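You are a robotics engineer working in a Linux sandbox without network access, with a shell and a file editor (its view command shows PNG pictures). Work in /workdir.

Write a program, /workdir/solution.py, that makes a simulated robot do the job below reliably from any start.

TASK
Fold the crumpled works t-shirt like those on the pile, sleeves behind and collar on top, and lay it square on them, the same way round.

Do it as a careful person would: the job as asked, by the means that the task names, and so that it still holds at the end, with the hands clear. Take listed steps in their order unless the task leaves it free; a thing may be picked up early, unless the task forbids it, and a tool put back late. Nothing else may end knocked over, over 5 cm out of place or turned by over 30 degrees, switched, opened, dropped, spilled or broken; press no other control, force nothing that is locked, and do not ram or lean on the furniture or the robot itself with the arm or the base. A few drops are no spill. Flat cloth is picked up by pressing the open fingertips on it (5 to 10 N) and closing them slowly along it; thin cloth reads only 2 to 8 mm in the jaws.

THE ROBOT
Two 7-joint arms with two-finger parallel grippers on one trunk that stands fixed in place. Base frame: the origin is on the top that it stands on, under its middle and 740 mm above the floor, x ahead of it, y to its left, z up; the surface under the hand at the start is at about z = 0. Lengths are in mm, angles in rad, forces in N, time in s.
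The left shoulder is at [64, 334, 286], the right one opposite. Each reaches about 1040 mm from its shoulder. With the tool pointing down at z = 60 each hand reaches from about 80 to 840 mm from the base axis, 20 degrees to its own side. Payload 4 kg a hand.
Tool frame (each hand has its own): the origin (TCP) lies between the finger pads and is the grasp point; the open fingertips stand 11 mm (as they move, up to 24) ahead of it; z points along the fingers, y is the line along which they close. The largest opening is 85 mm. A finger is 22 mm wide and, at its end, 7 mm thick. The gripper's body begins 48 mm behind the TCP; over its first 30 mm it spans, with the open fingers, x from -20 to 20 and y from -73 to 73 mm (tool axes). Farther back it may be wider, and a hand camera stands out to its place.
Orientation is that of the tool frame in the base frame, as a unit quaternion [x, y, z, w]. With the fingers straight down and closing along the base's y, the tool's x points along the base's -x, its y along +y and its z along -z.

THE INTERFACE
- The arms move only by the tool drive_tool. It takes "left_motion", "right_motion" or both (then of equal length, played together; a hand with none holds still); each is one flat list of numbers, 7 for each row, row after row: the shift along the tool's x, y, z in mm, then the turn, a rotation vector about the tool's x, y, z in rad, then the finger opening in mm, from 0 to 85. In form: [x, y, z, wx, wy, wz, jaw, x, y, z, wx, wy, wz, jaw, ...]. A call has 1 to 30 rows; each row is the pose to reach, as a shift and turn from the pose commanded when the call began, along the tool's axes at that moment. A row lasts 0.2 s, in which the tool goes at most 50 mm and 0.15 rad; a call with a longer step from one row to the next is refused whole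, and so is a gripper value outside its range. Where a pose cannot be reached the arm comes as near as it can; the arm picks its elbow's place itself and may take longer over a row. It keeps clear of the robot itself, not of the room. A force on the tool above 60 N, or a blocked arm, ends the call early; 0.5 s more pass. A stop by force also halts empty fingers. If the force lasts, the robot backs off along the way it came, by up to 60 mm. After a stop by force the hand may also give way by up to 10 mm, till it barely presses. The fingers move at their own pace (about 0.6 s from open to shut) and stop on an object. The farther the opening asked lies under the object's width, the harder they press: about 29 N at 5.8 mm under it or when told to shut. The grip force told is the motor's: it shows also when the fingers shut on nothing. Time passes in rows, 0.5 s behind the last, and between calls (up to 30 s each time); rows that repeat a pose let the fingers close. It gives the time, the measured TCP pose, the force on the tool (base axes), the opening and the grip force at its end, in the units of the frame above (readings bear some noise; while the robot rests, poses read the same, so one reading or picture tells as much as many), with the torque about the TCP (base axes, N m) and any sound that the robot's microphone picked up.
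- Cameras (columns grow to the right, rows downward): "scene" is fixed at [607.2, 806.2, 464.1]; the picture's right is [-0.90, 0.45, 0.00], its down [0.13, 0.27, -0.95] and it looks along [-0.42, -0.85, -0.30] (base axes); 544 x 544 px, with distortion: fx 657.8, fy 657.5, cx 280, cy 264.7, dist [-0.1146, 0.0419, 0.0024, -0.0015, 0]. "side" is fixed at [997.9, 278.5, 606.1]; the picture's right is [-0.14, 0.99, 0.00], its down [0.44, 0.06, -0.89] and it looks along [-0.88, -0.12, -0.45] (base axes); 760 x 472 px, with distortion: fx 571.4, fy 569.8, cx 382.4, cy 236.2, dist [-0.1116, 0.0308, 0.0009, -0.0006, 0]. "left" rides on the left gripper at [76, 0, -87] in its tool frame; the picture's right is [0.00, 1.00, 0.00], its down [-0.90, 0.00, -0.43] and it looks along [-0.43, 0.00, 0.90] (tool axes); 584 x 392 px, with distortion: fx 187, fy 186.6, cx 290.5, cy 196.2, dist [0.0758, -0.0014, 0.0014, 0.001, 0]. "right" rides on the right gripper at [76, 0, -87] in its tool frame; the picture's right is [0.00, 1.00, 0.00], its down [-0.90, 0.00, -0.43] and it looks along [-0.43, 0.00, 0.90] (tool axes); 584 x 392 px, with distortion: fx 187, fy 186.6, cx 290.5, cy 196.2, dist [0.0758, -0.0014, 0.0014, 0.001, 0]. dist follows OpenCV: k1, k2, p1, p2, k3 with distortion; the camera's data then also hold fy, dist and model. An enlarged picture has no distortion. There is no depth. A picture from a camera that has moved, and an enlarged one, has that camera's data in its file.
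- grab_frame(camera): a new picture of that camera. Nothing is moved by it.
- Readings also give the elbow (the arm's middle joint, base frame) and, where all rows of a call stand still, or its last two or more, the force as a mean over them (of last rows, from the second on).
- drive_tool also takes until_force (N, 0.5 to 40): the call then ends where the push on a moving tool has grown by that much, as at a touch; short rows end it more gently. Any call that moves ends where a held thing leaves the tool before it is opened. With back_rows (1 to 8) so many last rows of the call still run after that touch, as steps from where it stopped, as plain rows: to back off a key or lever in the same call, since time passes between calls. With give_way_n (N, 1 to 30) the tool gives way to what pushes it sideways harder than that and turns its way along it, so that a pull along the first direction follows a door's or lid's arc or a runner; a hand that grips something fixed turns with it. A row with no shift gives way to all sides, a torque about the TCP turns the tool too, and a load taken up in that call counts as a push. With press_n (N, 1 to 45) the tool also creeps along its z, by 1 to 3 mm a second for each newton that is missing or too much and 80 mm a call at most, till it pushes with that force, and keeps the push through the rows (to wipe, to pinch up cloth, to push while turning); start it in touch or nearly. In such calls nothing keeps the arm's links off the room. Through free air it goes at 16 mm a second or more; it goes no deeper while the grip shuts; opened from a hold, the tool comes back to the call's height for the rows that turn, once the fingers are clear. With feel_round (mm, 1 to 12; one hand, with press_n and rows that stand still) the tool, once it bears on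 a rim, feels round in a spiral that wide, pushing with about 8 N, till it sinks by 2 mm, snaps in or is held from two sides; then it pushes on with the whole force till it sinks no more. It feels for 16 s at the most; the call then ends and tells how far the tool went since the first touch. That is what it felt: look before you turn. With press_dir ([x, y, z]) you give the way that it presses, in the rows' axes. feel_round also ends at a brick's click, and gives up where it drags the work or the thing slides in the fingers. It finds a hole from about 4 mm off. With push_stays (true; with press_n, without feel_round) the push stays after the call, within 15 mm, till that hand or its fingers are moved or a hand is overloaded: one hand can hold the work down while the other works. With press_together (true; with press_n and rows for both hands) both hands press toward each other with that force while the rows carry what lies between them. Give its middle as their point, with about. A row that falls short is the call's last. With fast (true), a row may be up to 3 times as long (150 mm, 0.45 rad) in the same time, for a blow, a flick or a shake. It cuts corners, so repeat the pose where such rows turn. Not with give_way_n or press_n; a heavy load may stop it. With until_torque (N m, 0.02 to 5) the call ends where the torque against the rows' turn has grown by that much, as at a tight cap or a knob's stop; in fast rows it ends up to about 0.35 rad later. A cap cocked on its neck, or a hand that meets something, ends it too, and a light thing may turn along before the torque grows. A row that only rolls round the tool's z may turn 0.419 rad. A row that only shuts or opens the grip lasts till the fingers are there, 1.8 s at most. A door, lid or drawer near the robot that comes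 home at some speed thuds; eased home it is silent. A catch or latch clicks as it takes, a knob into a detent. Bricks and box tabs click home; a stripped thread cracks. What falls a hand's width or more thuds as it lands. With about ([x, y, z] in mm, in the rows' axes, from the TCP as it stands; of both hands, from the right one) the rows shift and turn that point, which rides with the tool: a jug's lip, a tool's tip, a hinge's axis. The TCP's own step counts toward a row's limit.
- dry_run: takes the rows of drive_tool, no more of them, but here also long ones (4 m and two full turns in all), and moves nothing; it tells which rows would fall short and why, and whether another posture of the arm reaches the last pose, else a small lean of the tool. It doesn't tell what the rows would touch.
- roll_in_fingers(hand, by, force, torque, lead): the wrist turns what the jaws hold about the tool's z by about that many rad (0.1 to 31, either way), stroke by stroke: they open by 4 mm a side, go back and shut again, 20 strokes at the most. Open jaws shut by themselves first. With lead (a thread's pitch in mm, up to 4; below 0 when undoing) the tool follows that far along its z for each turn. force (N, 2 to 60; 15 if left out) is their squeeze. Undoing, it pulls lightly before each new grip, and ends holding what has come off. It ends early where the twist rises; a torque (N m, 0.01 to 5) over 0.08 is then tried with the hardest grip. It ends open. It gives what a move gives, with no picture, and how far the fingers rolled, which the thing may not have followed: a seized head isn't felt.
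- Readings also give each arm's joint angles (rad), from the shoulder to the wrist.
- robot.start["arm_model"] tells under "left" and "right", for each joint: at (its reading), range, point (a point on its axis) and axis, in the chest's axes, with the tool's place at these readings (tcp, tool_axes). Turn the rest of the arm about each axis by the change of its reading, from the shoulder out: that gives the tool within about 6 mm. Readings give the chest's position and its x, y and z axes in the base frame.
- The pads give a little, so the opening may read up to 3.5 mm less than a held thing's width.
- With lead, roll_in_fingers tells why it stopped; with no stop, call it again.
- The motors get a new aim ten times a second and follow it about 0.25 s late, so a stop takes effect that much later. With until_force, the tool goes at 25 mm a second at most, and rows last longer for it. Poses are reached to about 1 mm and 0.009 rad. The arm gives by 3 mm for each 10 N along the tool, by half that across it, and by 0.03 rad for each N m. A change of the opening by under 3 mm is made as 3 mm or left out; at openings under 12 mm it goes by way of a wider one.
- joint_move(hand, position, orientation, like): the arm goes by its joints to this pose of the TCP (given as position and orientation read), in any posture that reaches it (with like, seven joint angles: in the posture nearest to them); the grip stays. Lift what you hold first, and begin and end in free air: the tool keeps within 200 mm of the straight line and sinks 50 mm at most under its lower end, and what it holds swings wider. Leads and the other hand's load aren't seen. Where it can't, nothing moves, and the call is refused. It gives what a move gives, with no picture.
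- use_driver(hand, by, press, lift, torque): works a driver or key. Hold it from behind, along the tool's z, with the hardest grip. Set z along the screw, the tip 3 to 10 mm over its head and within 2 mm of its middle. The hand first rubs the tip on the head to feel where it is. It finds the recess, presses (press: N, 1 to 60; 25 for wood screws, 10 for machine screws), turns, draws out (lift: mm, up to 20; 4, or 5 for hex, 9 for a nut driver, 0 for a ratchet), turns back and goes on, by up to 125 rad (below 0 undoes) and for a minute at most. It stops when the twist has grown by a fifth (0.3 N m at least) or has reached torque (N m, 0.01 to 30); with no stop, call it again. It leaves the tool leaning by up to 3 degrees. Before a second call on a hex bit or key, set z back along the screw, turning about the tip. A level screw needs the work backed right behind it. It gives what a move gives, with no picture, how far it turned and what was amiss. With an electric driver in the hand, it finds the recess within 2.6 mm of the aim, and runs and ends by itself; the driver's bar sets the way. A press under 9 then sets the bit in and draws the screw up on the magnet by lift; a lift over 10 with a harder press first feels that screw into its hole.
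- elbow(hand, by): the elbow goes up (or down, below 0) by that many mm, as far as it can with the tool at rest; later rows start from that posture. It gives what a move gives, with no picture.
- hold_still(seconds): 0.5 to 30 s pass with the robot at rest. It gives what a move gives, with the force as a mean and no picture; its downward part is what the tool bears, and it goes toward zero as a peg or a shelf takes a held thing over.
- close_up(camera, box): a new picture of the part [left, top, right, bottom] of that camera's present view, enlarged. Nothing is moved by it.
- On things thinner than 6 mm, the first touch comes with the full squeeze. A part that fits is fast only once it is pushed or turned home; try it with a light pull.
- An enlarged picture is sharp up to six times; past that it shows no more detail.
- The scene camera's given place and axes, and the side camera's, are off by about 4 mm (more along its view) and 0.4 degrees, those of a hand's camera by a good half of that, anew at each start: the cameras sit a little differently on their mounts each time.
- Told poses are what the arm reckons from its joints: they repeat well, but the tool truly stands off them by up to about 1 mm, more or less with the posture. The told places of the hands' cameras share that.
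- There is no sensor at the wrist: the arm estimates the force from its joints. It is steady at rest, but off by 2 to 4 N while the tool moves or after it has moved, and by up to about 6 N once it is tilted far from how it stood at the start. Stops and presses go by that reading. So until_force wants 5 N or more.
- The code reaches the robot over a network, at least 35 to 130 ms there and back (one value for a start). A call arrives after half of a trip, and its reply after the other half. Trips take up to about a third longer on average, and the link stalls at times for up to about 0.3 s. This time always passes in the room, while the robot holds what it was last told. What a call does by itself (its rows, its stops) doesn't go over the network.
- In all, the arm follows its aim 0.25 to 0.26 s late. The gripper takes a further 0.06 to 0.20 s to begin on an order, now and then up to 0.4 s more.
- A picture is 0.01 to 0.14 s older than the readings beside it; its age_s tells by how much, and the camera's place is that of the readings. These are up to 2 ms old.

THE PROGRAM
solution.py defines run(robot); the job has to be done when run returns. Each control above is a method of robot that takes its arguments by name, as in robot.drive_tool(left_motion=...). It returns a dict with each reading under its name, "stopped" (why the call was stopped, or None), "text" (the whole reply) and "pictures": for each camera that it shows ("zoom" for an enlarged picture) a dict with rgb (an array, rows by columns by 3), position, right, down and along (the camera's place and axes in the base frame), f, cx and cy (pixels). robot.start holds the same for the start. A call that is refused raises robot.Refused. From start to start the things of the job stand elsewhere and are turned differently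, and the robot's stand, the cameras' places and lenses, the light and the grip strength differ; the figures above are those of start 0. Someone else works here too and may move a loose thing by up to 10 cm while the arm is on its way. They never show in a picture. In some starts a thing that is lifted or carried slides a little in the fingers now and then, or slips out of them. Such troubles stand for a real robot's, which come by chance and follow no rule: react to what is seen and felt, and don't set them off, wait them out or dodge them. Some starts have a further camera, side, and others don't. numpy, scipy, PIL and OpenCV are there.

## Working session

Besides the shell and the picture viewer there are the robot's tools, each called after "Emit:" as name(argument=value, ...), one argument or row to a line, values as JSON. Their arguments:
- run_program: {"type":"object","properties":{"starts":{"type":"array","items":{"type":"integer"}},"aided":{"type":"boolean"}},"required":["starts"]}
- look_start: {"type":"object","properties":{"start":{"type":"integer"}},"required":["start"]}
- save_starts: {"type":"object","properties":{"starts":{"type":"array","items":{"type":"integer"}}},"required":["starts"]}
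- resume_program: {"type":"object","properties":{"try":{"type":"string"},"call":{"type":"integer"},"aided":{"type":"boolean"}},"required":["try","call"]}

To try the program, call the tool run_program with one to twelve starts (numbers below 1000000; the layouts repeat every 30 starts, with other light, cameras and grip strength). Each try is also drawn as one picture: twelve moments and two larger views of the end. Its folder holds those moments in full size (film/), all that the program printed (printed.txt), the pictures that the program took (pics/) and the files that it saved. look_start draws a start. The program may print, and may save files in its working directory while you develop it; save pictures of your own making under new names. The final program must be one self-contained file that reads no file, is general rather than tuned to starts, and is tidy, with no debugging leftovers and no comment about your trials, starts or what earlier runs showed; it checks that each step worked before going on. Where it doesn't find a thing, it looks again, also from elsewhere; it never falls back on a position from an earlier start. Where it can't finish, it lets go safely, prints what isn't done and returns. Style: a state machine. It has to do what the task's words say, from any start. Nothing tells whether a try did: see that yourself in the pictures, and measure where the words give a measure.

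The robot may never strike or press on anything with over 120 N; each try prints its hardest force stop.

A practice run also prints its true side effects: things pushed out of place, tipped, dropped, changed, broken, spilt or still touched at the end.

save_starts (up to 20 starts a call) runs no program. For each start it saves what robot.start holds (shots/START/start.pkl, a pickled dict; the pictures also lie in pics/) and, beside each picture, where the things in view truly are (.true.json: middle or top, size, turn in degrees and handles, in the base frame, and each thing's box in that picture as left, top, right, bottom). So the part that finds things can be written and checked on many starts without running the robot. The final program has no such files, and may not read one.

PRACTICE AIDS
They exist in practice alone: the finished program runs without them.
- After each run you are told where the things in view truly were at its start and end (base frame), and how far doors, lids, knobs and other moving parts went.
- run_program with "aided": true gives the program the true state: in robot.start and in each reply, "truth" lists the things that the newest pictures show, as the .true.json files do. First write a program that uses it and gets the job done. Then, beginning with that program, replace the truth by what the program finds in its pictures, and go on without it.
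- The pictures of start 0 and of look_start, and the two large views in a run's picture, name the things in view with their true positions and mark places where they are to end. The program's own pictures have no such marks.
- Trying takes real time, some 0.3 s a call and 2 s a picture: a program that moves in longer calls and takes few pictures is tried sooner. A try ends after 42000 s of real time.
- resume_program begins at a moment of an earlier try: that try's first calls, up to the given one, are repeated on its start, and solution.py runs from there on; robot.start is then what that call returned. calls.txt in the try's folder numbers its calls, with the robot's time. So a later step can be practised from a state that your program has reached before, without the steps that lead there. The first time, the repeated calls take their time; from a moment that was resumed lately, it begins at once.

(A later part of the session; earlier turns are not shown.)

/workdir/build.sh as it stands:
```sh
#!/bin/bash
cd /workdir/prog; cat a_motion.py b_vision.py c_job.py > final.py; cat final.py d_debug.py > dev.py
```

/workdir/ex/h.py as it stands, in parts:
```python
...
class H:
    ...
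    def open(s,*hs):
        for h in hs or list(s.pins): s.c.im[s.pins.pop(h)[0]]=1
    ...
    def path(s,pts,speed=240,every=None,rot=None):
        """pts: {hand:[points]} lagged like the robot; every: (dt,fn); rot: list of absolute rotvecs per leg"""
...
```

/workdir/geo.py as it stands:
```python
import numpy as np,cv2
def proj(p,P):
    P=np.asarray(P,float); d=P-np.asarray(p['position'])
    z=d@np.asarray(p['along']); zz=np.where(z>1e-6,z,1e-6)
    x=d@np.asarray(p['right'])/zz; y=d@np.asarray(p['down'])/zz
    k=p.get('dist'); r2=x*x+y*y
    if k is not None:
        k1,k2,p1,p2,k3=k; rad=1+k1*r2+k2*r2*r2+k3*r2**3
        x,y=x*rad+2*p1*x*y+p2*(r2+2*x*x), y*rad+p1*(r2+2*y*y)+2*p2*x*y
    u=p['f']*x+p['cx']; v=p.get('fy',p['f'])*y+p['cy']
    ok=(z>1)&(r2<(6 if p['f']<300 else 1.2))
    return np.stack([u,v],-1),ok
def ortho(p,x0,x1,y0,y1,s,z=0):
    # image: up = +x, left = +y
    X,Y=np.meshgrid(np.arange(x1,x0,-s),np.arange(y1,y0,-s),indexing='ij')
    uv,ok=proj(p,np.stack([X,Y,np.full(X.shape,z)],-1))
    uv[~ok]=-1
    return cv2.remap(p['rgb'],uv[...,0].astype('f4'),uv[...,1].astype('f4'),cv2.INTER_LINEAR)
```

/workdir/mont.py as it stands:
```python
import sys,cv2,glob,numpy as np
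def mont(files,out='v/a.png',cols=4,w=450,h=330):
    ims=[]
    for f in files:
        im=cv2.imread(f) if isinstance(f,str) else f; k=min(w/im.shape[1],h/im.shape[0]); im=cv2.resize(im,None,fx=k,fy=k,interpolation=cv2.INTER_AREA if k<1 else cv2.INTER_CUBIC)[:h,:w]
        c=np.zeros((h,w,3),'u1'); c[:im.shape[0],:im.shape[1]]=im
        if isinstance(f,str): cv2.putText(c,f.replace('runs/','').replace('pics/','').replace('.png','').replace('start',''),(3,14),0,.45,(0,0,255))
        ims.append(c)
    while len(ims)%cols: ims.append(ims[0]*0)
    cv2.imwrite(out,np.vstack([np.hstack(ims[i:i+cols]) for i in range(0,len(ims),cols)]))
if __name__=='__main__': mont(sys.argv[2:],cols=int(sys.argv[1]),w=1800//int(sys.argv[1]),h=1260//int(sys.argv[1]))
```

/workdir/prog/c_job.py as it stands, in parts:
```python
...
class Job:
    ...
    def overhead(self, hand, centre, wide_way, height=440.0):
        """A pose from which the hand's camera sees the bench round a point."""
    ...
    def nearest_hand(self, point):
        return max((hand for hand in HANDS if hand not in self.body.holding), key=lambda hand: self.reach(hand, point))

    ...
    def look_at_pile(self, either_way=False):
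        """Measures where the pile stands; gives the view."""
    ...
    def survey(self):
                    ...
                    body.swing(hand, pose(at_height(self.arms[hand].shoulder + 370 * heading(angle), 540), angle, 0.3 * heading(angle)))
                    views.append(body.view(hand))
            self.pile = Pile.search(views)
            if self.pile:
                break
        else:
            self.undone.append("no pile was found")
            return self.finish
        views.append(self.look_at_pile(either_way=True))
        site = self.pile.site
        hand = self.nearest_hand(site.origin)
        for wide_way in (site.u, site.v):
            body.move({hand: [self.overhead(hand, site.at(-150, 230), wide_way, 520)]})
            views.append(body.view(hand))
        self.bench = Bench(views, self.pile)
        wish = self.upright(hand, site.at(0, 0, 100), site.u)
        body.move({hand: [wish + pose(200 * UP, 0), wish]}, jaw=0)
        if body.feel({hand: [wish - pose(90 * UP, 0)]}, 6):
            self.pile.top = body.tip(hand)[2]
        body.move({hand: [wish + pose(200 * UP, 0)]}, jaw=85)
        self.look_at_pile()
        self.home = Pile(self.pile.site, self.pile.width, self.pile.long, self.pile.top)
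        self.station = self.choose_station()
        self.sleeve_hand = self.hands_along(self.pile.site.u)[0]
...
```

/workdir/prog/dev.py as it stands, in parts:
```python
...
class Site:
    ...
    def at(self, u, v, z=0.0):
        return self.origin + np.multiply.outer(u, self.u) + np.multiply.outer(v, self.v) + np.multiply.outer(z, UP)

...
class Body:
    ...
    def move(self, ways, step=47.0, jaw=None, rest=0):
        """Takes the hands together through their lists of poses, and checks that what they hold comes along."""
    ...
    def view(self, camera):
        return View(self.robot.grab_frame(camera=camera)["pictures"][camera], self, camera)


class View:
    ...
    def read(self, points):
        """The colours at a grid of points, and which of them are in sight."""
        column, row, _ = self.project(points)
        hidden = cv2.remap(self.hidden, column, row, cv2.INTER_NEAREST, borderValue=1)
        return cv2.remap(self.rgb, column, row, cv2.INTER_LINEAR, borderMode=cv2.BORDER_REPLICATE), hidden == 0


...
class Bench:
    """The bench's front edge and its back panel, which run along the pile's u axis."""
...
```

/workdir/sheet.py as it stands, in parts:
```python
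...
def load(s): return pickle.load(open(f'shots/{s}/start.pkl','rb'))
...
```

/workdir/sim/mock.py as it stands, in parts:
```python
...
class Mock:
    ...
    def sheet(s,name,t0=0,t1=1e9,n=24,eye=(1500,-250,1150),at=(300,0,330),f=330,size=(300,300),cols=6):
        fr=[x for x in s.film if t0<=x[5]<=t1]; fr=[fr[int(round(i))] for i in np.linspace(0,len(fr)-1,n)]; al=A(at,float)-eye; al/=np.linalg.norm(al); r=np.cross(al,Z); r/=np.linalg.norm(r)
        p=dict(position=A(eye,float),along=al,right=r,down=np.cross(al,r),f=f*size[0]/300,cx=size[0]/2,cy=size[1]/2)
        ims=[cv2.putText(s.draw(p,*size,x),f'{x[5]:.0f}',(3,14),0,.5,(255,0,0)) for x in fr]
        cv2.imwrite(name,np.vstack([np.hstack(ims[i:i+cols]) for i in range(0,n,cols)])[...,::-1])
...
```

```bash
cd /workdir && python3 - <<'E'
import re
p='prog/c_job.py'; s=open(p).read()
s=s.replace('''        views.append(self.look_at_pile(either_way=True))
        site = self.pile.site
        hand = self.nearest_hand(site.origin)
        for wide_way in (site.u, site.v):
            body.move({hand: [self.overhead(hand, site.at(-150, 230), wide_way, 520)]})
            views.append(body.view(hand))
        self.bench = Bench(views, self.pile)
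''','''        views.append(self.look_at_pile(either_way=True))
        site = self.pile.site
        hand = self.nearest_hand(site.origin)
        self.bench = Bench(views, self.pile)
''')
open(p,'w').write(s)
E
./build.sh; (SET="DEV['cap']=190" timeout 560 python3 sim/mock.py prog/dev.py 7 0 aided > /tmp/m7.txt 2>&1 &) ; SET="DEV['cap']=190" timeout 560 python3 sim/mock.py prog/dev.py 23 1 aided > /tmp/m23.txt 2>&1; sleep 5; for f in /tmp/m7.txt /tmp/m23.txt; do echo $f; grep -v '^   #' $f | cut -c1-170 | head -60; done
```

```text
/tmp/m7.txt
== survey t=0.0 sleeve_hand=None picks=0 holding=[] pile=None
  refit(View, True) -> Pile([529.94 355.51],46.0,280x360,38)
      STOP force
  refit(View, False) -> Pile([530.   355.87],46.2,278x360,39)
== pick_up t=30.4 sleeve_hand=right picks=0 holding=[] pile=Pile([530.   355.87],46.2,278x360,39)
  best_spot(<lambda>) -> [280.   0.   0.]
  outmost(<4607>, [0.95 0.3  0.  ]) -> ([435.64  -0.85   0.  ], [-0.99 -0.17  0.  ])
  outmost(<8119>, [0.95 0.3  0.  ]) -> ([433.15  -0.99   0.  ], [-1.    0.02  0.  ])
  pinch({right: [413.15  -0.55   0.    -0.02   0.     0.     0.  ]}, 45) -> True
  pinch_tip(right, [435.64  -0.85   0.  ], [0.95 0.3  0.  ]) -> [433.15  -0.99   0.  ]
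== take_lowest t=45.2 sleeve_hand=right picks=0 holding=['right'] pile=Pile([530.   355.87],46.2,278x360,39)
  best_spot(<lambda>) -> [220. -10.   0.]
  outmost(<4586>, [0. 1. 0.]) -> ([  97.45 -152.55    0.  ], [ 0.06 -1.    0.  ])
  outmost(<6742>, [0. 1. 0.]) -> ([ 100.31 -153.21    0.  ], [-0.03 -1.    0.  ])
  pinch({left: [  99.65 -173.2     0.      1.11    0.      0.      0.  ]}, 45) -> True
  pinch_tip(left, [220. -10.   0.], [0. 1. 0.]) -> [ 100.31 -153.21    0.  ]
== take_lowest t=65.6 sleeve_hand=right picks=1 holding=['left'] pile=Pile([530.   355.87],46.2,278x360,39)
  best_spot(<lambda>) -> [260.  90.   0.]
  outmost(<11577>, [-0. -1. -0.]) -> ([229.   74.6   0. ], [0.13 0.99 0.  ])
  pinch({right: [231.62  94.43   0.    -1.41   0.     0.     0.  ]}, 45) -> True
  pinch_tip(right, [260.  90.   0.], [-0. -1. -0.]) -> [229.   74.6   0. ]
== take_sleeve t=83.6 sleeve_hand=right picks=2 holding=['left', 'right'] pile=Pile([530.   355.87],46.2,278x360,39)
  best_spot(<lambda>) -> [390. 100.   0.]
  outmost(<4666>, [1. 0. 0.]) -> ([406.3 -83.    0. ], [-1.   -0.05  0.  ])
!! t=93.4 right falls short by 6 in row 10 [ 0.99  0.27  1.33  1.07 -0.84  2.01 -1.61]
!! t=94.3 right falls short by 12 in row 0 [ 0.84  0.32  1.17  0.89 -0.93  2.01 -1.73]
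!! t=96.9 left vs panel -8
!! t=97.2 left vs panel -19
  outmost(<3467>, [1. 0. 0.]) -> ([388.86 190.64   0.  ], [-0.99  0.16  0.  ])
  outmost(<3467>, [ 0.82 -0.57  0.  ]) -> ([382.3 174.1   0. ], [-0.9   0.44  0.  ])
  outmost(<15399>, [ 0.82 -0.57  0.  ]) -> ([368.72 152.44   0.  ], [-0.64  0.77  0.  ])
  pinch({right: [355.93 167.82   0.    -0.88   0.     0.     0.  ]}, 45) -> True
  pinch_tip(right, [382.3 174.1   0. ], [ 0.82 -0.57  0.  ]) -> [368.72 152.44   0.  ]
== spread t=109.6 sleeve_hand=left picks=2 holding=['left', 'right'] pile=Pile([530.   355.87],46.2,278x360,39)
  stretch(760.0) -> 760.3
Set back: the hands do not hold both sleeves
== recover t=118.4 sleeve_hand=left picks=2 holding=['left', 'right'] pile=Pile([530.   355.87],46.2,278x360,39)
== take_lowest t=120.6 sleeve_hand=left picks=1 holding=['left'] pile=Pile([530.   355.87],46.2,278x360,39)
  best_spot(<lambda>) -> [260.  90.   0.]
  outmost(<9966>, [-0. -1. -0.]) -> ([188.   124.67   0.  ], [-0.08  1.    0.  ])
  pinch({right: [186.35 144.6    0.    -1.29   0.     0.     0.  ]}, 45) -> True
  pinch_tip(right, [260.  90.   0.], [-0. -1. -0.]) -> [188.   124.67   0.  ]
== take_sleeve t=139.8 sleeve_hand=left picks=2 holding=['left', 'right'] pile=Pile([530.   355.87],46.2,278x360,39)
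  best_spot(<lambda>) -> [390. 100.   0.]
  outmost(<4197>, [1. 0. 0.]) -> ([478.67 148.     0.  ], [-0.9   0.44  0.  ])
  outmost(<4197>, [ 0.82 -0.57  0.  ]) -> ([478. 142.   0.], [-0.83  0.56  0.  ])
  outmost(<9170>, [ 0.82 -0.57  0.  ]) -> ([446.37 146.88   0.  ], [-0.77  0.64  0.  ])
  pinch({right: [431.04 159.73   0.    -0.7    0.     0.     0.  ]}, 45) -> True
  pinch_tip(right, [478. 142.   0.], [ 0.82 -0.57  0.  ]) -> [446.37 146.88   0.  ]
== spread t=159.3 sleeve_hand=left picks=2 holding=['left', 'right'] pile=Pile([530.   355.87],46.2,278x360,39)
  stretch(760.0) -> 759.6
Set back: the hands do not hold both sleeves
== recover t=168.1 sleeve_hand=left picks=2 holding=['left', 'right'] pile=Pile([530.   355.87],46.2,278x360,39)
== take_lowest t=170.2 sleeve_hand=left picks=1 holding=['left'] pile=Pile([530.   355.87],46.2,278x360,39)
  best_spot(<lambda>) -> [260.  90.   0.]
!! t=178.5 left falls short by 8 in row 7 [ 1.96 -0.55  0.32  1.11  0.55  2.01 -1.27]
!! t=181.7 left falls short by 8 in row 1 [ 1.73 -0.63  0.28  1.25  0.52  2.01 -1.12]
!! t=184.7 left falls short by 9 in row 0 [ 1.61 -0.65  0.31  1.31  0.5   2.01 -1.  ]
Set back: the hands did not get there (None)
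== recover t=185.4 sleeve_hand=left picks=1 holding=['left'] pile=Pile([530.   355.87],46.2,278x360,39)
/tmp/m23.txt
== survey t=0.0 sleeve_hand=None picks=0 holding=[] pile=None
  refit(View, True) -> Pile([458.68 284.55],46.2,280x360,38)
      STOP force
  refit(View, False) -> Pile([459.25 284.42],46.0,279x359,39)
== pick_up t=30.3 sleeve_hand=right picks=0 holding=[] pile=Pile([459.25 284.42],46.0,279x359,39)
  best_spot(<lambda>) -> [290.   0.   0.]
  outmost(<4972>, [0.95 0.3  0.  ]) -> ([431.29 -70.38   0.  ], [-0.97 -0.23  0.  ])
  outmost(<4972>, [0.45 0.89 0.  ]) -> ([230.63  98.03   0.  ], [-0.49 -0.87  0.  ])
  outmost(<13692>, [0.45 0.89 0.  ]) -> ([236.74  91.93   0.  ], [-0.53 -0.85  0.  ])
  pinch({right: [226.24  74.91   0.     1.02   0.     0.     0.  ]}, 45) -> True
  pinch_tip(right, [230.63  98.03   0.  ], [0.45 0.89 0.  ]) -> [236.74  91.93   0.  ]
== take_lowest t=44.1 sleeve_hand=right picks=0 holding=['right'] pile=Pile([459.25 284.42],46.0,279x359,39)
  best_spot(<lambda>) -> [320. 100.   0.]
  refit(View, False) -> Pile([522.15 350.29],46.0,278x359,39)
  refit(View, False) -> Pile([523.07 350.52],46.0,278x359,39)
  refit(View, False) -> Pile([522.71 350.87],46.0,278x359,39)
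  refit(View, False) -> Pile([523.07 350.52],46.0,278x359,39)
  push_pile(Site) -> False
Set back: no cloth shows where the shirt should lie
== recover t=91.7 sleeve_hand=right picks=0 holding=['right'] pile=Pile([523.07 350.52],46.0,278x359,39)
== take_lowest t=93.9 sleeve_hand=right picks=1 holding=['right'] pile=Pile([523.07 350.52],46.0,278x359,39)
  best_spot(<lambda>) -> [320. 100.   0.]
  outmost(<1691>, [0. 1. 0.]) -> ([309.   -90.12   0.  ], [ 0.06 -1.    0.  ])
  outmost(<6645>, [0. 1. 0.]) -> ([304.81 -91.     0.  ], [ 0.08 -1.    0.  ])
  pinch({left: [ 306.33 -110.95    0.      1.54    0.      0.      0.  ]}, 45) -> True
  pinch_tip(left, [320. 100.   0.], [0. 1. 0.]) -> [304.81 -91.     0.  ]
== take_lowest t=113.9 sleeve_hand=right picks=2 holding=['left'] pile=Pile([523.07 350.52],46.0,278x359,39)
  best_spot(<lambda>) -> [260.  90.   0.]
  outmost(<11839>, [-0. -1. -0.]) -> ([387.9   98.48   0.  ], [-0.31  0.95  0.  ])
  pinch({right: [381.61 117.46   0.    -1.25   0.     0.     0.  ]}, 45) -> True
  pinch_tip(right, [260.  90.   0.], [-0. -1. -0.]) -> [387.9   98.48   0.  ]
== take_sleeve t=132.1 sleeve_hand=right picks=3 holding=['left', 'right'] pile=Pile([523.07 350.52],46.0,278x359,39)
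  best_spot(<lambda>) -> [390.  90.   0.]
  outmost(<3654>, [1. 0. 0.]) -> ([403.43   2.14   0.  ], [-1.  -0.1  0. ])
  outmost(<3654>, [0.82 0.57 0.  ]) -> ([398.15  12.     0.  ], [-0.95 -0.32  0.  ])
  outmost(<14727>, [0.82 0.57 0.  ]) -> ([316.26  75.52   0.  ], [-0.92 -0.39  0.  ])
  pinch({left: [297.84  67.71   0.     0.4    0.     0.     0.  ]}, 45) -> True
  pinch_tip(left, [398.15  12.     0.  ], [0.82 0.57 0.  ]) -> [316.26  75.52   0.  ]
== spread t=152.3 sleeve_hand=right picks=3 holding=['right', 'left'] pile=Pile([523.07 350.52],46.0,278x359,39)
  stretch(760.0) -> 759.7
Set back: the hands do not hold both sleeves
== recover t=161.7 sleeve_hand=right picks=3 holding=['right', 'left'] pile=Pile([523.07 350.52],46.0,278x359,39)
== take_lowest t=163.8 sleeve_hand=right picks=1 holding=['right'] pile=Pile([523.07 350.52],46.0,278x359,39)
  best_spot(<lambda>) -> [320. 100.   0.]
  outmost(<6012>, [0. 1. 0.]) -> ([288.75  31.5    0.  ], [-0.06 -1.    0.  ])
  pinch({left: [287.59  11.53   0.     1.51   0.     0.     0.  ]}, 45) -> True
  pinch_tip(left, [320. 100.   0.], [0. 1. 0.]) -> [288.75  31.5    0.  ]
== take_lowest t=182.6 sleeve_hand=right picks=2 holding=['left'] pile=Pile([523.07 350.52],46.0,278x359,39)
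  best_spot(<lambda>) -> [260.  90.   0.]
!! t=189.5 left falls short by 11 in row 5 [-0.24 -0.21 -0.19  0.91 -0.69  2.01 -0.4 ]
!! t=190.3 left falls short by 9 in row 0 [-0.2  -0.24 -0.07  0.99 -0.63  2.01 -0.27]
  outmost(<7627>, [-0. -1. -0.]) -> ([289.3 154.5   0. ], [-0.1   0.99  0.  ])
  pinch({right: [287.25 174.39   0.    -1.45   0.     0.     0.  ]}, 45) -> True
  pinch_tip(right, [260.  90.   0.], [-0. -1. -0.]) -> [289.3 154.5   0. ]
== take_lowest t=203.6 sleeve_hand=right picks=3 holding=['right'] pile=Pile([523.07 350.52],46.0,278x359,39)
CAPPED
bench -229.0 527.0 home Pile([459.25 284.42],46.0,279x359,39) station Pile([536.27 364.19],46.0,279x359,39)
end t=205 real=346
```

```bash
cd /workdir && cat > ms.py <<'E'
import sys,pickle,os
sys.path.insert(0,'sim'); import mock,numpy as np
m=mock.Mock.__new__(mock.Mock); m.__dict__.update(pickle.load(open(f'/tmp/mock/{sys.argv[1]}/m.pkl','rb')))
kw=eval('dict('+(sys.argv[4] if len(sys.argv)>4 else '')+')')
m.sheet('/workdir/v/a.png',float(sys.argv[2]),float(sys.argv[3]),**kw)
E
python3 ms.py 7_0 45 120 "n=30"; grep -n "t=1[01]\|pic" /tmp/m7.txt | sed -n 8,40p | cut -c1-230
```

```text
12:   #11 pic right [[85.0, 66.0, 1.0], [322.0, -13.0, 1.0], [95.0, 146.0, 1.0], [442.0, -11.0, 9.0]] [291.0, 162.0, 30.0] 0 116.67460632324219 [530.0, 356.0, 29.0] 46
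14:   #13 pic left [[85.0, 66.0, 1.0], [322.0, -13.0, 1.0], [95.0, 146.0, 1.0], [442.0, -11.0, 9.0]] [291.0, 162.0, 30.0] 0 116.67460632324219 [530.0, 356.0, 29.0] 46
21:   #18 pic left [[85.0, 66.0, 1.0], [322.0, -13.0, 1.0], [95.0, 146.0, 1.0], [442.0, -11.0, 9.0]] [291.0, 162.0, 30.0] 0 116.67460632324219 [530.0, 356.0, 29.0] 46
25:== pick_up t=30.4 sleeve_hand=right picks=0 holding=[] pile=Pile([530.   355.87],46.2,278x360,39)
28:   #22 pic right [[85.0, 66.0, 1.0], [322.0, -13.0, 1.0], [95.0, 146.0, 1.0], [442.0, -11.0, 9.0]] [291.0, 162.0, 30.0] 0 116.67460632324219 [530.0, 356.0, 29.0] 46
29:   #23 pic left [[85.0, 66.0, 1.0], [322.0, -13.0, 1.0], [95.0, 146.0, 1.0], [442.0, -11.0, 9.0]] [291.0, 162.0, 30.0] 0 116.67460632324219 [530.0, 356.0, 29.0] 46
30:   #24 pic scene [[85.0, 66.0, 1.0], [322.0, -13.0, 1.0], [95.0, 146.0, 1.0], [442.0, -11.0, 9.0]] [291.0, 162.0, 30.0] 0 116.67460632324219 [530.0, 356.0, 29.0] 46
31:   #25 pic side [[85.0, 66.0, 1.0], [322.0, -13.0, 1.0], [95.0, 146.0, 1.0], [442.0, -11.0, 9.0]] [291.0, 162.0, 30.0] 0 116.67460632324219 [530.0, 356.0, 29.0] 46
34:   #27 pic right [[85.0, 66.0, 1.0], [322.0, -13.0, 1.0], [95.0, 146.0, 1.0], [442.0, -11.0, 9.0]] [291.0, 162.0, 30.0] 0 116.67460632324219 [530.0, 356.0, 29.0] 46
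41:== take_lowest t=45.2 sleeve_hand=right picks=0 holding=['right'] pile=Pile([530.   355.87],46.2,278x360,39)
46:   #34 pic left [[351.0, -217.0, -46.0], [229.0, -216.0, 15.0], [94.0, -148.0, 2.0], [231.0, -343.0, 489.0]] [222.0, -213.0, 191.0] 0 542.9412841796875 [530.0, 356.0, 29.0] 46
49:   #36 pic left [[331.0, -245.0, -129.0], [247.0, -244.0, 8.0], [96.0, -148.0, 1.0], [233.0, -343.0, 491.0]] [230.0, -219.0, 190.0] 0 542.9412841796875 [530.0, 356.0, 29.0] 46
57:== take_lowest t=65.6 sleeve_hand=right picks=1 holding=['left'] pile=Pile([530.   355.87],46.2,278x360,39)
62:   #44 pic right [[268.0, 360.0, 2.0], [238.0, 71.0, 17.0], [248.0, 429.0, 518.0], [178.0, 171.0, 2.0]] [315.0, 328.0, 201.0] 0 544.0283203125 [530.0, 356.0, 29.0] 46
69:== take_sleeve t=83.6 sleeve_hand=right picks=2 holding=['left', 'right'] pile=Pile([530.   355.87],46.2,278x360,39)
73:   #50 pic left [[278.0, -158.0, 14.0], [223.0, -433.0, 249.0], [216.0, 310.0, 275.0], [409.0, -150.0, -52.0]] [278.0, 168.0, 2.0] 0 290.5525207519531 [530.0, 356.0, 29.0] 46
74:   #51 pic right [[279.0, -158.0, 15.0], [223.0, -433.0, 249.0], [216.0, 310.0, 274.0], [410.0, -149.0, -52.0]] [278.0, 168.0, 2.0] 0 288.9122009277344 [530.0, 356.0, 29.0] 46
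83:   #55 pic left [[278.0, 155.0, 12.0], [223.0, -124.0, 249.0], [218.0, 617.0, 280.0], [375.0, 149.0, 16.0]] [299.0, 468.0, 8.0] 0 286.0772399902344 [530.0, 356.0, 29.0] 46
84:   #56 pic right [[276.0, 155.0, 13.0], [223.0, -124.0, 249.0], [218.0, 617.0, 280.0], [375.0, 149.0, 16.0]] [298.0, 470.0, 11.0] 0 286.2647705078125 [530.0, 356.0, 29.0] 46
88:   #58 drive 1  t=100.4 real=134 | r [220, -7, 169] w50.0 F[-1, -1, 0] q[1.5, 0.3, 0.5, 2.0, -0.2, 0.9, -2.4]
89:   #59 drive 3  t=101.6 real=136 | r [220, -6, 269] w50.0 F[-1, -1, 0] q[1.6, 0.2, 0.6, 1.8, -0.1, 1.3, -2.5]
90:   #60 drive 7  t=103.6 real=141 | r [398, 162, 271] w85.0 F[0, -2, -1] q[1.1, 0.7, 0.4, 0.8, -0.3, 1.6, -1.4]
91:   #61 pic right [[267.0, 248.0, 8.0], [272.0, 8.0, 4.0], [217.0, 617.0, 280.0], [387.0, 168.0, 5.0]] [341.0, 472.0, 35.0] 0 283.31085205078125 [530.0, 356.0, 29.0] 46
93:   #62 drive 7  t=105.7 real=145 | r [356, 168, 10] w45.0 F[0, 1, 0] q[1.2, 0.9, 0.4, 1.3, -0.4, 0.9, -1.6]
94:   #63 drive 6 {'press_n': 7} t=107.5 real=149 | r [356, 168, -1] w45.0 F[0, 1, 5] q[1.2, 1.0, 0.4, 1.3, -0.4, 0.9, -1.6]
95:   #64 drive 3 {'press_n': 7} t=109.6 real=154 | r [356, 168, 2] w3.9 F[1, 0, 8] q[1.2, 1.0, 0.4, 1.3, -0.4, 0.9, -1.6]
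98:== spread t=109.6 sleeve_hand=left picks=2 holding=['left', 'right'] pile=Pile([530.   355.87],46.2,278x360,39)
99:   #65 drive 24  t=115.1 real=166 | l [875, 457, 584] w4.5 F[0, -1, -2] q[-0.0, 0.6, 0.4, 0.6, -0.3, 0.9, -0.5] | r [443, 7, 582] w3.9 F[0, 0, 0] q[0.8, 0.3, 0.3, 0.6, -0.1, 1.8, 0.1]
100:   #66 drive 4 {'until_force': 6} t=118.4 real=172 | l [922, 506, 584] w4.5 F[-2, -2, 0] q[-0.1, 0.7, 0.3, 0.6, -0.4, 0.7, -0.4] | r [396, -42, 581] w3.9 F[2, 2, -1] q[0.9, 0.1, 0.2, 0.9, -0.1, 1.7, 0.1]
103:== recover t=118.4 sleeve_hand=left picks=2 holding=['left', 'right'] pile=Pile([530.   355.87],46.2,278x360,39)
104:   #67 drive 1  t=119.8 real=174 | r [396, -42, 581] w50.0 F[-1, 0, 1] q[0.9, 0.1, 0.2, 0.9, -0.0, 1.7, 0.1]
106:== take_lowest t=120.6 sleeve_hand=left picks=1 holding=['left'] pile=Pile([530.   355.87],46.2,278x360,39)
111:   #72 pic right [[234.0, 440.0, 1.0], [192.0, 115.0, 13.0], [262.0, 414.0, 527.0], [305.0, 155.0, 15.0]] [288.0, 435.0, 171.0] 0 544.1282958984375 [530.0, 356.0, 29.0] 46
```

View /workdir/v/a.png

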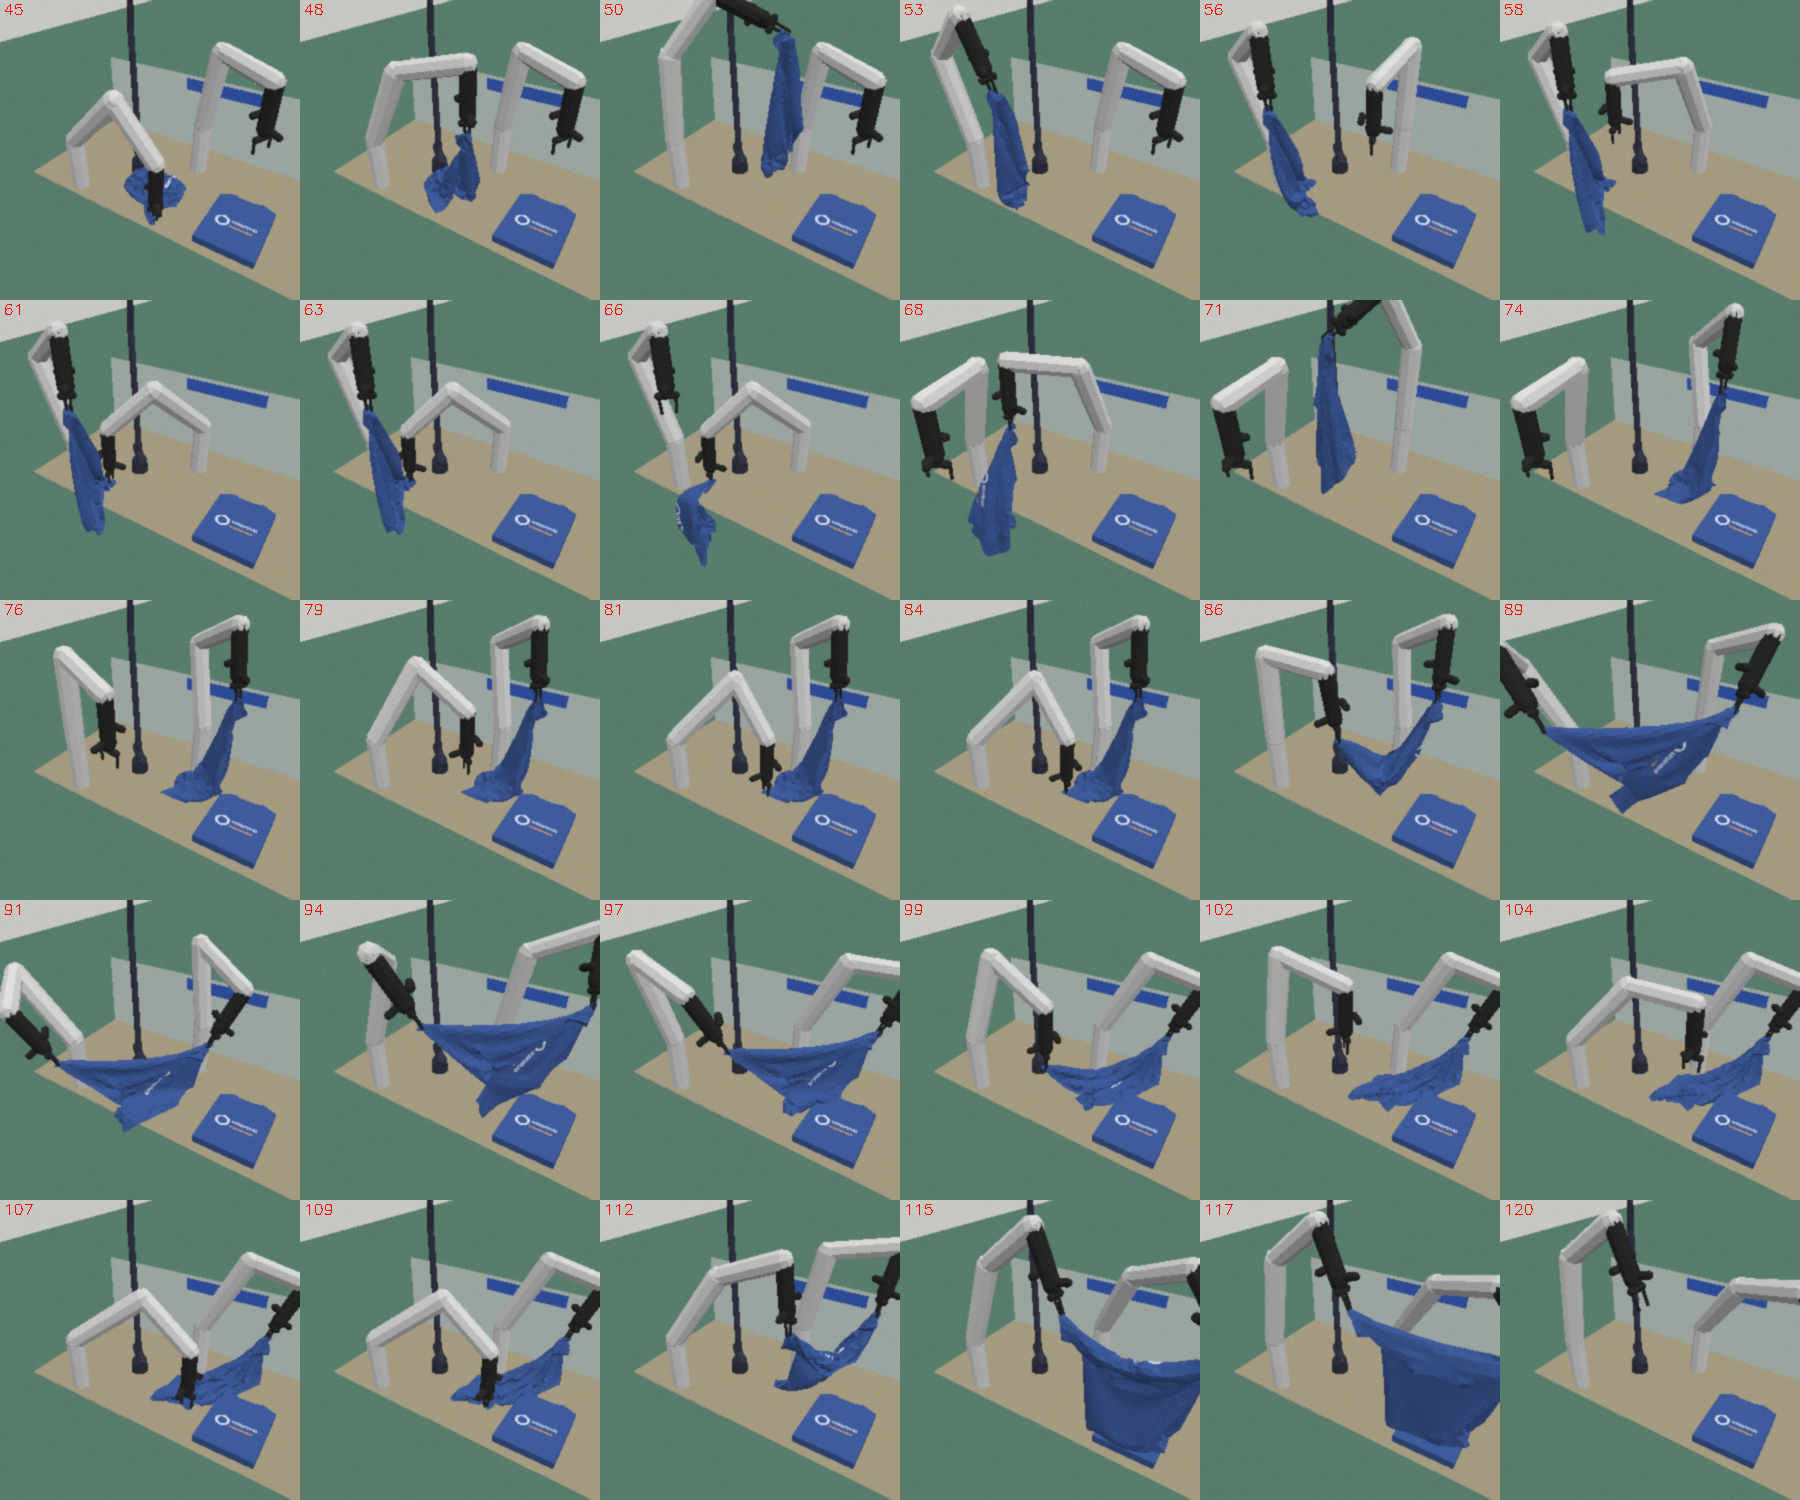

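```bash
cd /workdir && cat pk.py | cut -c1-250; ls runs/006_start7/pics | head -100 | tr '\n' ' '; cat runs/006_start7/pics/$(ls runs/006_start7/pics | grep side.json | sed -n 3p); grep -n "pic" runs/006_start7/log.txt | head -20 | cut -c1-220; python3 - <<'E'
import sheet,numpy as np
for i in range(30):
    d=sheet.load(i); p=d['pictures']
    print(i,np.round(p['scene']['position']),np.round(p['scene']['along'],2),round(p['scene']['f']),'side' in p and (np.round(p['side']['position']),np.round(p['side']['along'],2)))
E
```

```text
import json,cv2,numpy as np,sys
sys.path.insert(0,'/workdir/src')
from lib import *
def pic(f):
    f=f.replace('.png',''); p=json.load(open(f+'.json')); p['rgb']=cv2.imread(f+'.png')[...,::-1].copy()
    for k in('position','right','down','along'): p[k]=np.array(p[k],float)
    return p
def ticks(im,hx,hy,pitch):
    im=np.ascontiguousarray(im[...,::-1])
    for x in range(-1000,1001,100):
        if abs(x)<=hx: cv2.putText(im,str(x),(int((x+hx)/pitch)-12,10),0,.35,(0,0,255))
        if abs(x)<=hy: cv2.putText(im,str(x),(0,int((hy-x)/pitch)+4),0,.35,(0,0,255))
        for y in range(-1000,1001,100): cv2.drawMarker(im,(int((x+hx)/pitch),int((hy-y)/pitch)),(0,0,255),0,5)
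    return im
def top(f,c,a,hx,hy,pitch=1.):
    return ticks(sample(pic(f),grid(np.array(c,float),a,hx,hy,pitch)[2]),hx,hy,pitch)
def wall(f,c,a,hx,hy,pitch=1.):
    x,y,_=grid(vec(0,0,0),0,hx,hy,pitch); return ticks(sample(pic(f),np.array(c,float)+x[...,None]*heading(a)+y[...,None]*UP),hx,hy,pitch)
000_left.json 000_left.png 000_right.json 000_right.png 000_scene.json 000_scene.png 000_side.json 000_side.png 005_left.json 005_left.png 012_right.json 012_right.png 013_left.json 013_left.png 014_side.json 014_side.png 015_scene.json 015_scene.png 019_right.json 019_right.png 020_side.json 020_side.png 021_scene.json 021_scene.png 026_right.json 026_right.png 029_side.json 029_side.png 030_scene.json 030_scene.png 031_left.json 031_left.png 032_right.json 032_right.png 039_right.json 039_right.png 040_side.json 040_side.png 041_scene.json 041_scene.png 046_right.json 046_right.png 049_side.json 049_side.png 050_scene.json 050_scene.png 051_left.json 051_left.png 052_right.json 052_right.png 054_side.json 054_side.png 055_scene.json 055_scene.png 056_left.json 056_left.png 057_right.json 057_right.png 065_left.json 065_left.png 066_right.json 066_right.png 067_side.json 067_side.png 068_scene.json 068_scene.png 069_zoom.json 069_zoom.png 076_left.json 076_left.png 077_right.json 077_right.png 079_side.json 079_side.png 080_scene.json 080_scene.png 081_left.json 081_left.png 082_right.json 082_right.png 088_left.json 088_left.png 089_right.json 089_right.png 090_side.json 090_side.png 091_scene.json 091_scene.png 092_zoom.json 092_zoom.png 098_left.json 098_left.png 099_right.json 099_right.png 103_side.json 103_side.png 104_scene.json 104_scene.png 105_left.json 105_left.png {"position": [853.1, -53.3, 826.1], "right": [0.2695, 0.963, 0.0], "down": [0.6354, -0.1778, -0.7515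], "along": [-0.7237, 0.2026, -0.6598], "f": 571.4, "cx": 382.4, "cy": 236.2, "fy": 569.8, "dist": [-0.1116, 0.0308, 0.0009, -0.0006, 0], "model": "radial", "age_s": 0.046}0 [607. 806. 464.] [-0.42 -0.85 -0.3 ] 658 (array([998., 278., 606.]), array([-0.88, -0.12, -0.45]))
1 [1001. -112.  361.] [-0.87  0.45 -0.18] 624 (array([762., 392., 804.]), array([-0.66, -0.22, -0.72]))
2 [1070. -838.  540.] [-0.63  0.74 -0.25] 658 (array([-239.,  416.,  635.]), array([ 0.71, -0.45, -0.55]))
3 [937. 596. 428.] [-0.81 -0.52 -0.25] 658 (array([-241.,  384.,  721.]), array([ 0.72, -0.3 , -0.62]))
4 [1080.  155.  488.] [-0.93  0.12 -0.35] 536 (array([232., 778., 736.]), array([ 0.12, -0.75, -0.65]))
5 [998. 516. 497.] [-0.87 -0.35 -0.34] 558 (array([1049.,  283., 1103.]), array([-0.67, -0.05, -0.74]))
6 [1074.  416.  350.] [-0.96 -0.23 -0.16] 584 (array([ 678., -333.,  678.]), array([-0.47,  0.67, -0.58]))
7 [993. 468. 346.] [-0.82 -0.56 -0.13] 658 (array([853., -53., 826.]), array([-0.72,  0.2 , -0.66]))
8 [658. 622. 540.] [-0.49 -0.78 -0.39] 658 (array([-106.,  437.,  762.]), array([ 0.46, -0.58, -0.67]))
9 [928. 436. 379.] [-0.78 -0.6  -0.17] 658 (array([ 911., -174.,  664.]), array([-0.82,  0.29, -0.5 ]))
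10 [-642. -485.  478.] [ 0.91  0.3  -0.28] 421 (array([ 720., -660.,  848.]), array([-0.47,  0.66, -0.59]))
11 [ 944. -849.  447.] [-0.58  0.79 -0.18] 658 (array([872., 383., 654.]), array([-0.77, -0.43, -0.47]))
12 [1033.  -49.  411.] [-0.97  0.11 -0.21] 658 (array([-143., -506.,  644.]), array([ 0.37,  0.75, -0.54]))
13 [939. 433. 375.] [-0.81 -0.56 -0.17] 658 (array([-103.,  473.,  738.]), array([ 0.47, -0.61, -0.64]))
14 [-512. -456.  515.] [ 0.88  0.32 -0.34] 475 (array([ 877., -314.,  707.]), array([-0.84,  0.1 , -0.54]))
15 [965. 215. 406.] [-0.95 -0.24 -0.21] 658 (array([-131., -412.,  707.]), array([ 0.46,  0.63, -0.62]))
16 [ 954. -516.  574.] [-0.86  0.36 -0.36] 552 (array([-709., -329.,  931.]), array([ 0.81,  0.14, -0.58]))
17 [978. 535. 398.] [-0.86 -0.47 -0.21] 658 (array([1120.,  368., 1008.]), array([-0.75, -0.19, -0.63]))
18 [1056.  -97.  395.] [-0.97  0.16 -0.19] 648 (array([ 672., -572.,  601.]), array([-0.51,  0.74, -0.45]))
19 [1093.  262.  384.] [-0.98  0.01 -0.21] 579 (array([ 778., -142.,  746.]), array([-0.56,  0.46, -0.69]))
20 [ 782. -522.  540.] [-0.61  0.72 -0.32] 480 (array([743., 679., 714.]), array([-0.54, -0.62, -0.57]))
21 [743. 576. 437.] [-0.63 -0.72 -0.3 ] 658 (array([-246.,  363.,  661.]), array([ 0.69, -0.42, -0.59]))
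22 [1403. -113.  393.] [-0.93  0.33 -0.16] 658 (array([ 796., -272.,  627.]), array([-0.61,  0.61, -0.51]))
23 [1040.  849.  394.] [-0.64 -0.76 -0.14] 658 (array([ 956., -296.,  707.]), array([-0.86,  0.14, -0.49]))
24 [990. 171. 372.] [-0.95 -0.25 -0.18] 632 (array([ 822., -378., 1127.]), array([-0.51,  0.36, -0.78]))
25 [-865. -746.  590.] [ 0.88  0.38 -0.27] 594 (array([  804., -1014.,  1030.]), array([-0.39,  0.65, -0.65]))
26 [828. 562. 351.] [-0.64 -0.75 -0.14] 550 (array([-407., -730.,  987.]), array([ 0.55,  0.52, -0.65]))
27 [996.  39. 365.] [-0.98 -0.03 -0.17] 658 (array([-109., -588.,  592.]), array([ 0.3 ,  0.86, -0.43]))
28 [640. 445. 544.] [-0.68 -0.63 -0.38] 658 (array([-266., -518.,  798.]), array([ 0.63,  0.44, -0.64]))
29 [908. 364. 536.] [-0.92 -0.14 -0.36] 516 (array([-513.,  676., 1034.]), array([ 0.62, -0.41, -0.67]))
```

```bash
cd /workdir && sed -n 1,45p runs/006_start7/log.txt | cut -c1-260; python3 mont.py 4 runs/006_start7/pics/0{12_right,13_left,14_side,15_scene,19_right,20_side,21_scene,26_right,29_side,30_scene,31_left,32_right}.png
```

```text
VAR 0 left along False wide 60
park t=6.6 real=17 stop=None
    l [477.9, 259.4, 308.2] err [ 0.  -0.1  0. ] w 85.1 F [-0.3, 0.2, 0.1] q [-0.62, 0.65, -1.41, 1.49, 0.64, 1.54, 2.36]
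    r [380.2, -329.8, 329.8] err [0. 0. 0.] w 85.1 F [0.1, -1.7, 0.6] q [-0.6, 0.06, -0.63, 1.74, 0.03, 1.35, 0.48]
above t=16.4 real=43 stop=None
    l [303.1, 16.0, 260.0] err [0. 0. 0.] w 85.1 F [0.1, 1.7, 0.1] q [0.9, 0.26, -0.02, 1.71, 0.01, 1.17, -0.73]
    r [380.3, -329.7, 329.8] err [0.1 0.1 0. ] w 85.1 F [0.0, -1.7, 0.5] q [-0.6, 0.06, -0.63, 1.74, 0.03, 1.35, 0.48]
    T [[180.0, 42.0, 55.0], [185.0, -48.0, 1.0], [172.0, 19.0, 1.0], [315.0, 14.0, 1.0]] [228.0, 26.0, 4.0] 0.13 133.0 pile [530.0, 356.0, 29.0] 46.0
    pinch left [303.  16.   2.] -0.19 lean 0.0
down t=18.4 real=79 stop=None
    l [303.3, 15.8, 33.7] err [ 0.1 -0.5 -0.3] w 50.4 F [-0.3, 2.1, 0.1] q [0.89, 0.64, -0.02, 2.02, 0.01, 0.48, -0.73]
    r [380.2, -329.7, 329.8] err [0.  0.1 0. ] w 85.1 F [0.0, -1.6, 0.5] q [-0.6, 0.06, -0.63, 1.74, 0.03, 1.35, 0.48]
    text: left joints allow a turn about the tool's z of: [4.887, -3.491]
press t=20.2 real=189 stop=None
    l [303.2, 15.3, 26.2] err [0. 0. 0.] w 50.4 F [0.0, 0.4, 5.7] q [0.9, 0.66, -0.01, 2.02, 0.01, 0.46, -0.74]
    r [380.3, -329.7, 329.8] err [0.1 0.1 0. ] w 85.1 F [0.0, -1.7, 0.5] q [-0.6, 0.06, -0.63, 1.74, 0.03, 1.35, 0.48]
    text: left joints allow a turn about the tool's z of: [4.887, -3.491]
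shut t=23.1 real=368 stop=None
    l [303.3, 15.9, 28.2] err [0. 0. 0.] w 4.8 F [0.8, 1.8, 6.5] q [0.9, 0.66, -0.01, 2.03, 0.01, 0.46, -0.73]
    r [380.2, -329.7, 329.8] err [0.  0.1 0. ] w 85.1 F [0.0, -1.7, 0.5] q [-0.6, 0.06, -0.63, 1.74, 0.03, 1.35, 0.48]
    text: left joints allow a turn about the tool's z of: [4.887, -3.491]
hang t=28.8 real=720 stop=None
    l [301.1, -61.5, 927.0] err [ 1.1 -1.5 -3. ] w 4.4 F [-1.8, 1.6, 1.2] q [0.83, -0.05, -0.15, 0.64, -0.04, 1.11, 0.02]
    r [380.3, -329.7, 329.8] err [0.1 0.1 0. ] w 85.1 F [-0.1, -1.7, 0.4] q [-0.6, 0.06, -0.63, 1.74, 0.03, 1.35, 0.48]
    text: left joints allow a turn about the tool's z of: [2.967, -2.967]
    text: right joints allow a turn about the tool's z of: [3.491, -2.618]
    T [[288.0, -87.0, 753.0], [254.0, -162.0, 619.0], [294.0, -139.0, 307.0], [312.0, -81.0, 943.0]] [375.0, -154.0, 657.0] 0.08 948.0 pile [530.0, 356.0, 29.0] 46.0
diag 636.0 span 636.0 low 2
lay t=33.9 real=963 stop=None
    l [300.7, 208.3, 380.9] err [ 0.7 -1.7 -2.1] w 4.4 F [0.1, 0.8, -1.5] q [0.59, -0.11, 0.1, 1.72, 0.01, 1.53, -0.18]
    r [380.3, -329.8, 329.8] err [0.1 0.  0. ] w 85.1 F [0.0, -1.7, 0.4] q [-0.6, 0.06, -0.63, 1.74, 0.03, 1.35, 0.48]
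    text: left joints allow a turn about the tool's z of: [3.316, -2.793]
hover t=37.8 real=1122 stop=None
    l [300.7, 208.3, 380.7] err [ 0.7 -1.7 -2.3] w 4.4 F [0.0, 0.8, -1.4] q [0.59, -0.11, 0.1, 1.72, 0.01, 1.53, -0.18]
    r [301.0, -59.3, 259.5] err [ 1.   0.7 -0.5] w 85.1 F [0.4, 2.2, 0.0] q [0.35, 0.24, -0.61, 1.8, 0.15, 1.16, -2.58]
    text: right joints allow a turn about the tool's z of: [0.524, -6.283]
    T [[284.0, 167.0, 219.0], [396.0, 183.0, 84.0], [306.0, -77.0, 6.0], [319.0, 201.0, 361.0]] [348.0, 214.0, 98.0] 0.18 379.0 pile [530.0, 356.0, 29.0] 46.0
    seen tip [295. -84.   8.] true [306. -77.   6.]
    pinch right [290. -59.   2.] -1.57 lean 0.0
down t=40.1 real=1235 stop=None
    l [300.7, 208.3, 380.6] err [ 0.7 -1.7 -2.4] w 4.4 F [0.1, 0.8, -1.5] q [0.59, -0.11, 0.1, 1.72, 0.01, 1.53, -0.18]
    r [290.1, -59.8, 31.4] err [ 0.2 -0.7 -0.6] w 60.5 F [0.0, 0.2, 0.1] q [0.73, 0.61, -0.18, 2.15, 0.26, 0.4, -2.69]
    text: right joints allow a turn about the tool's z of: [1.745, -6.283]
press t=41.9 real=1329 stop=None
    l [300.7, 208.3, 380.7] err [ 0.7 -1.7 -2.3] w 4.4 F [0.0, 0.8, -1.5] q [0.59, -0.11, 0.1, 1.72, 0.01, 1.53, -0.18]
```

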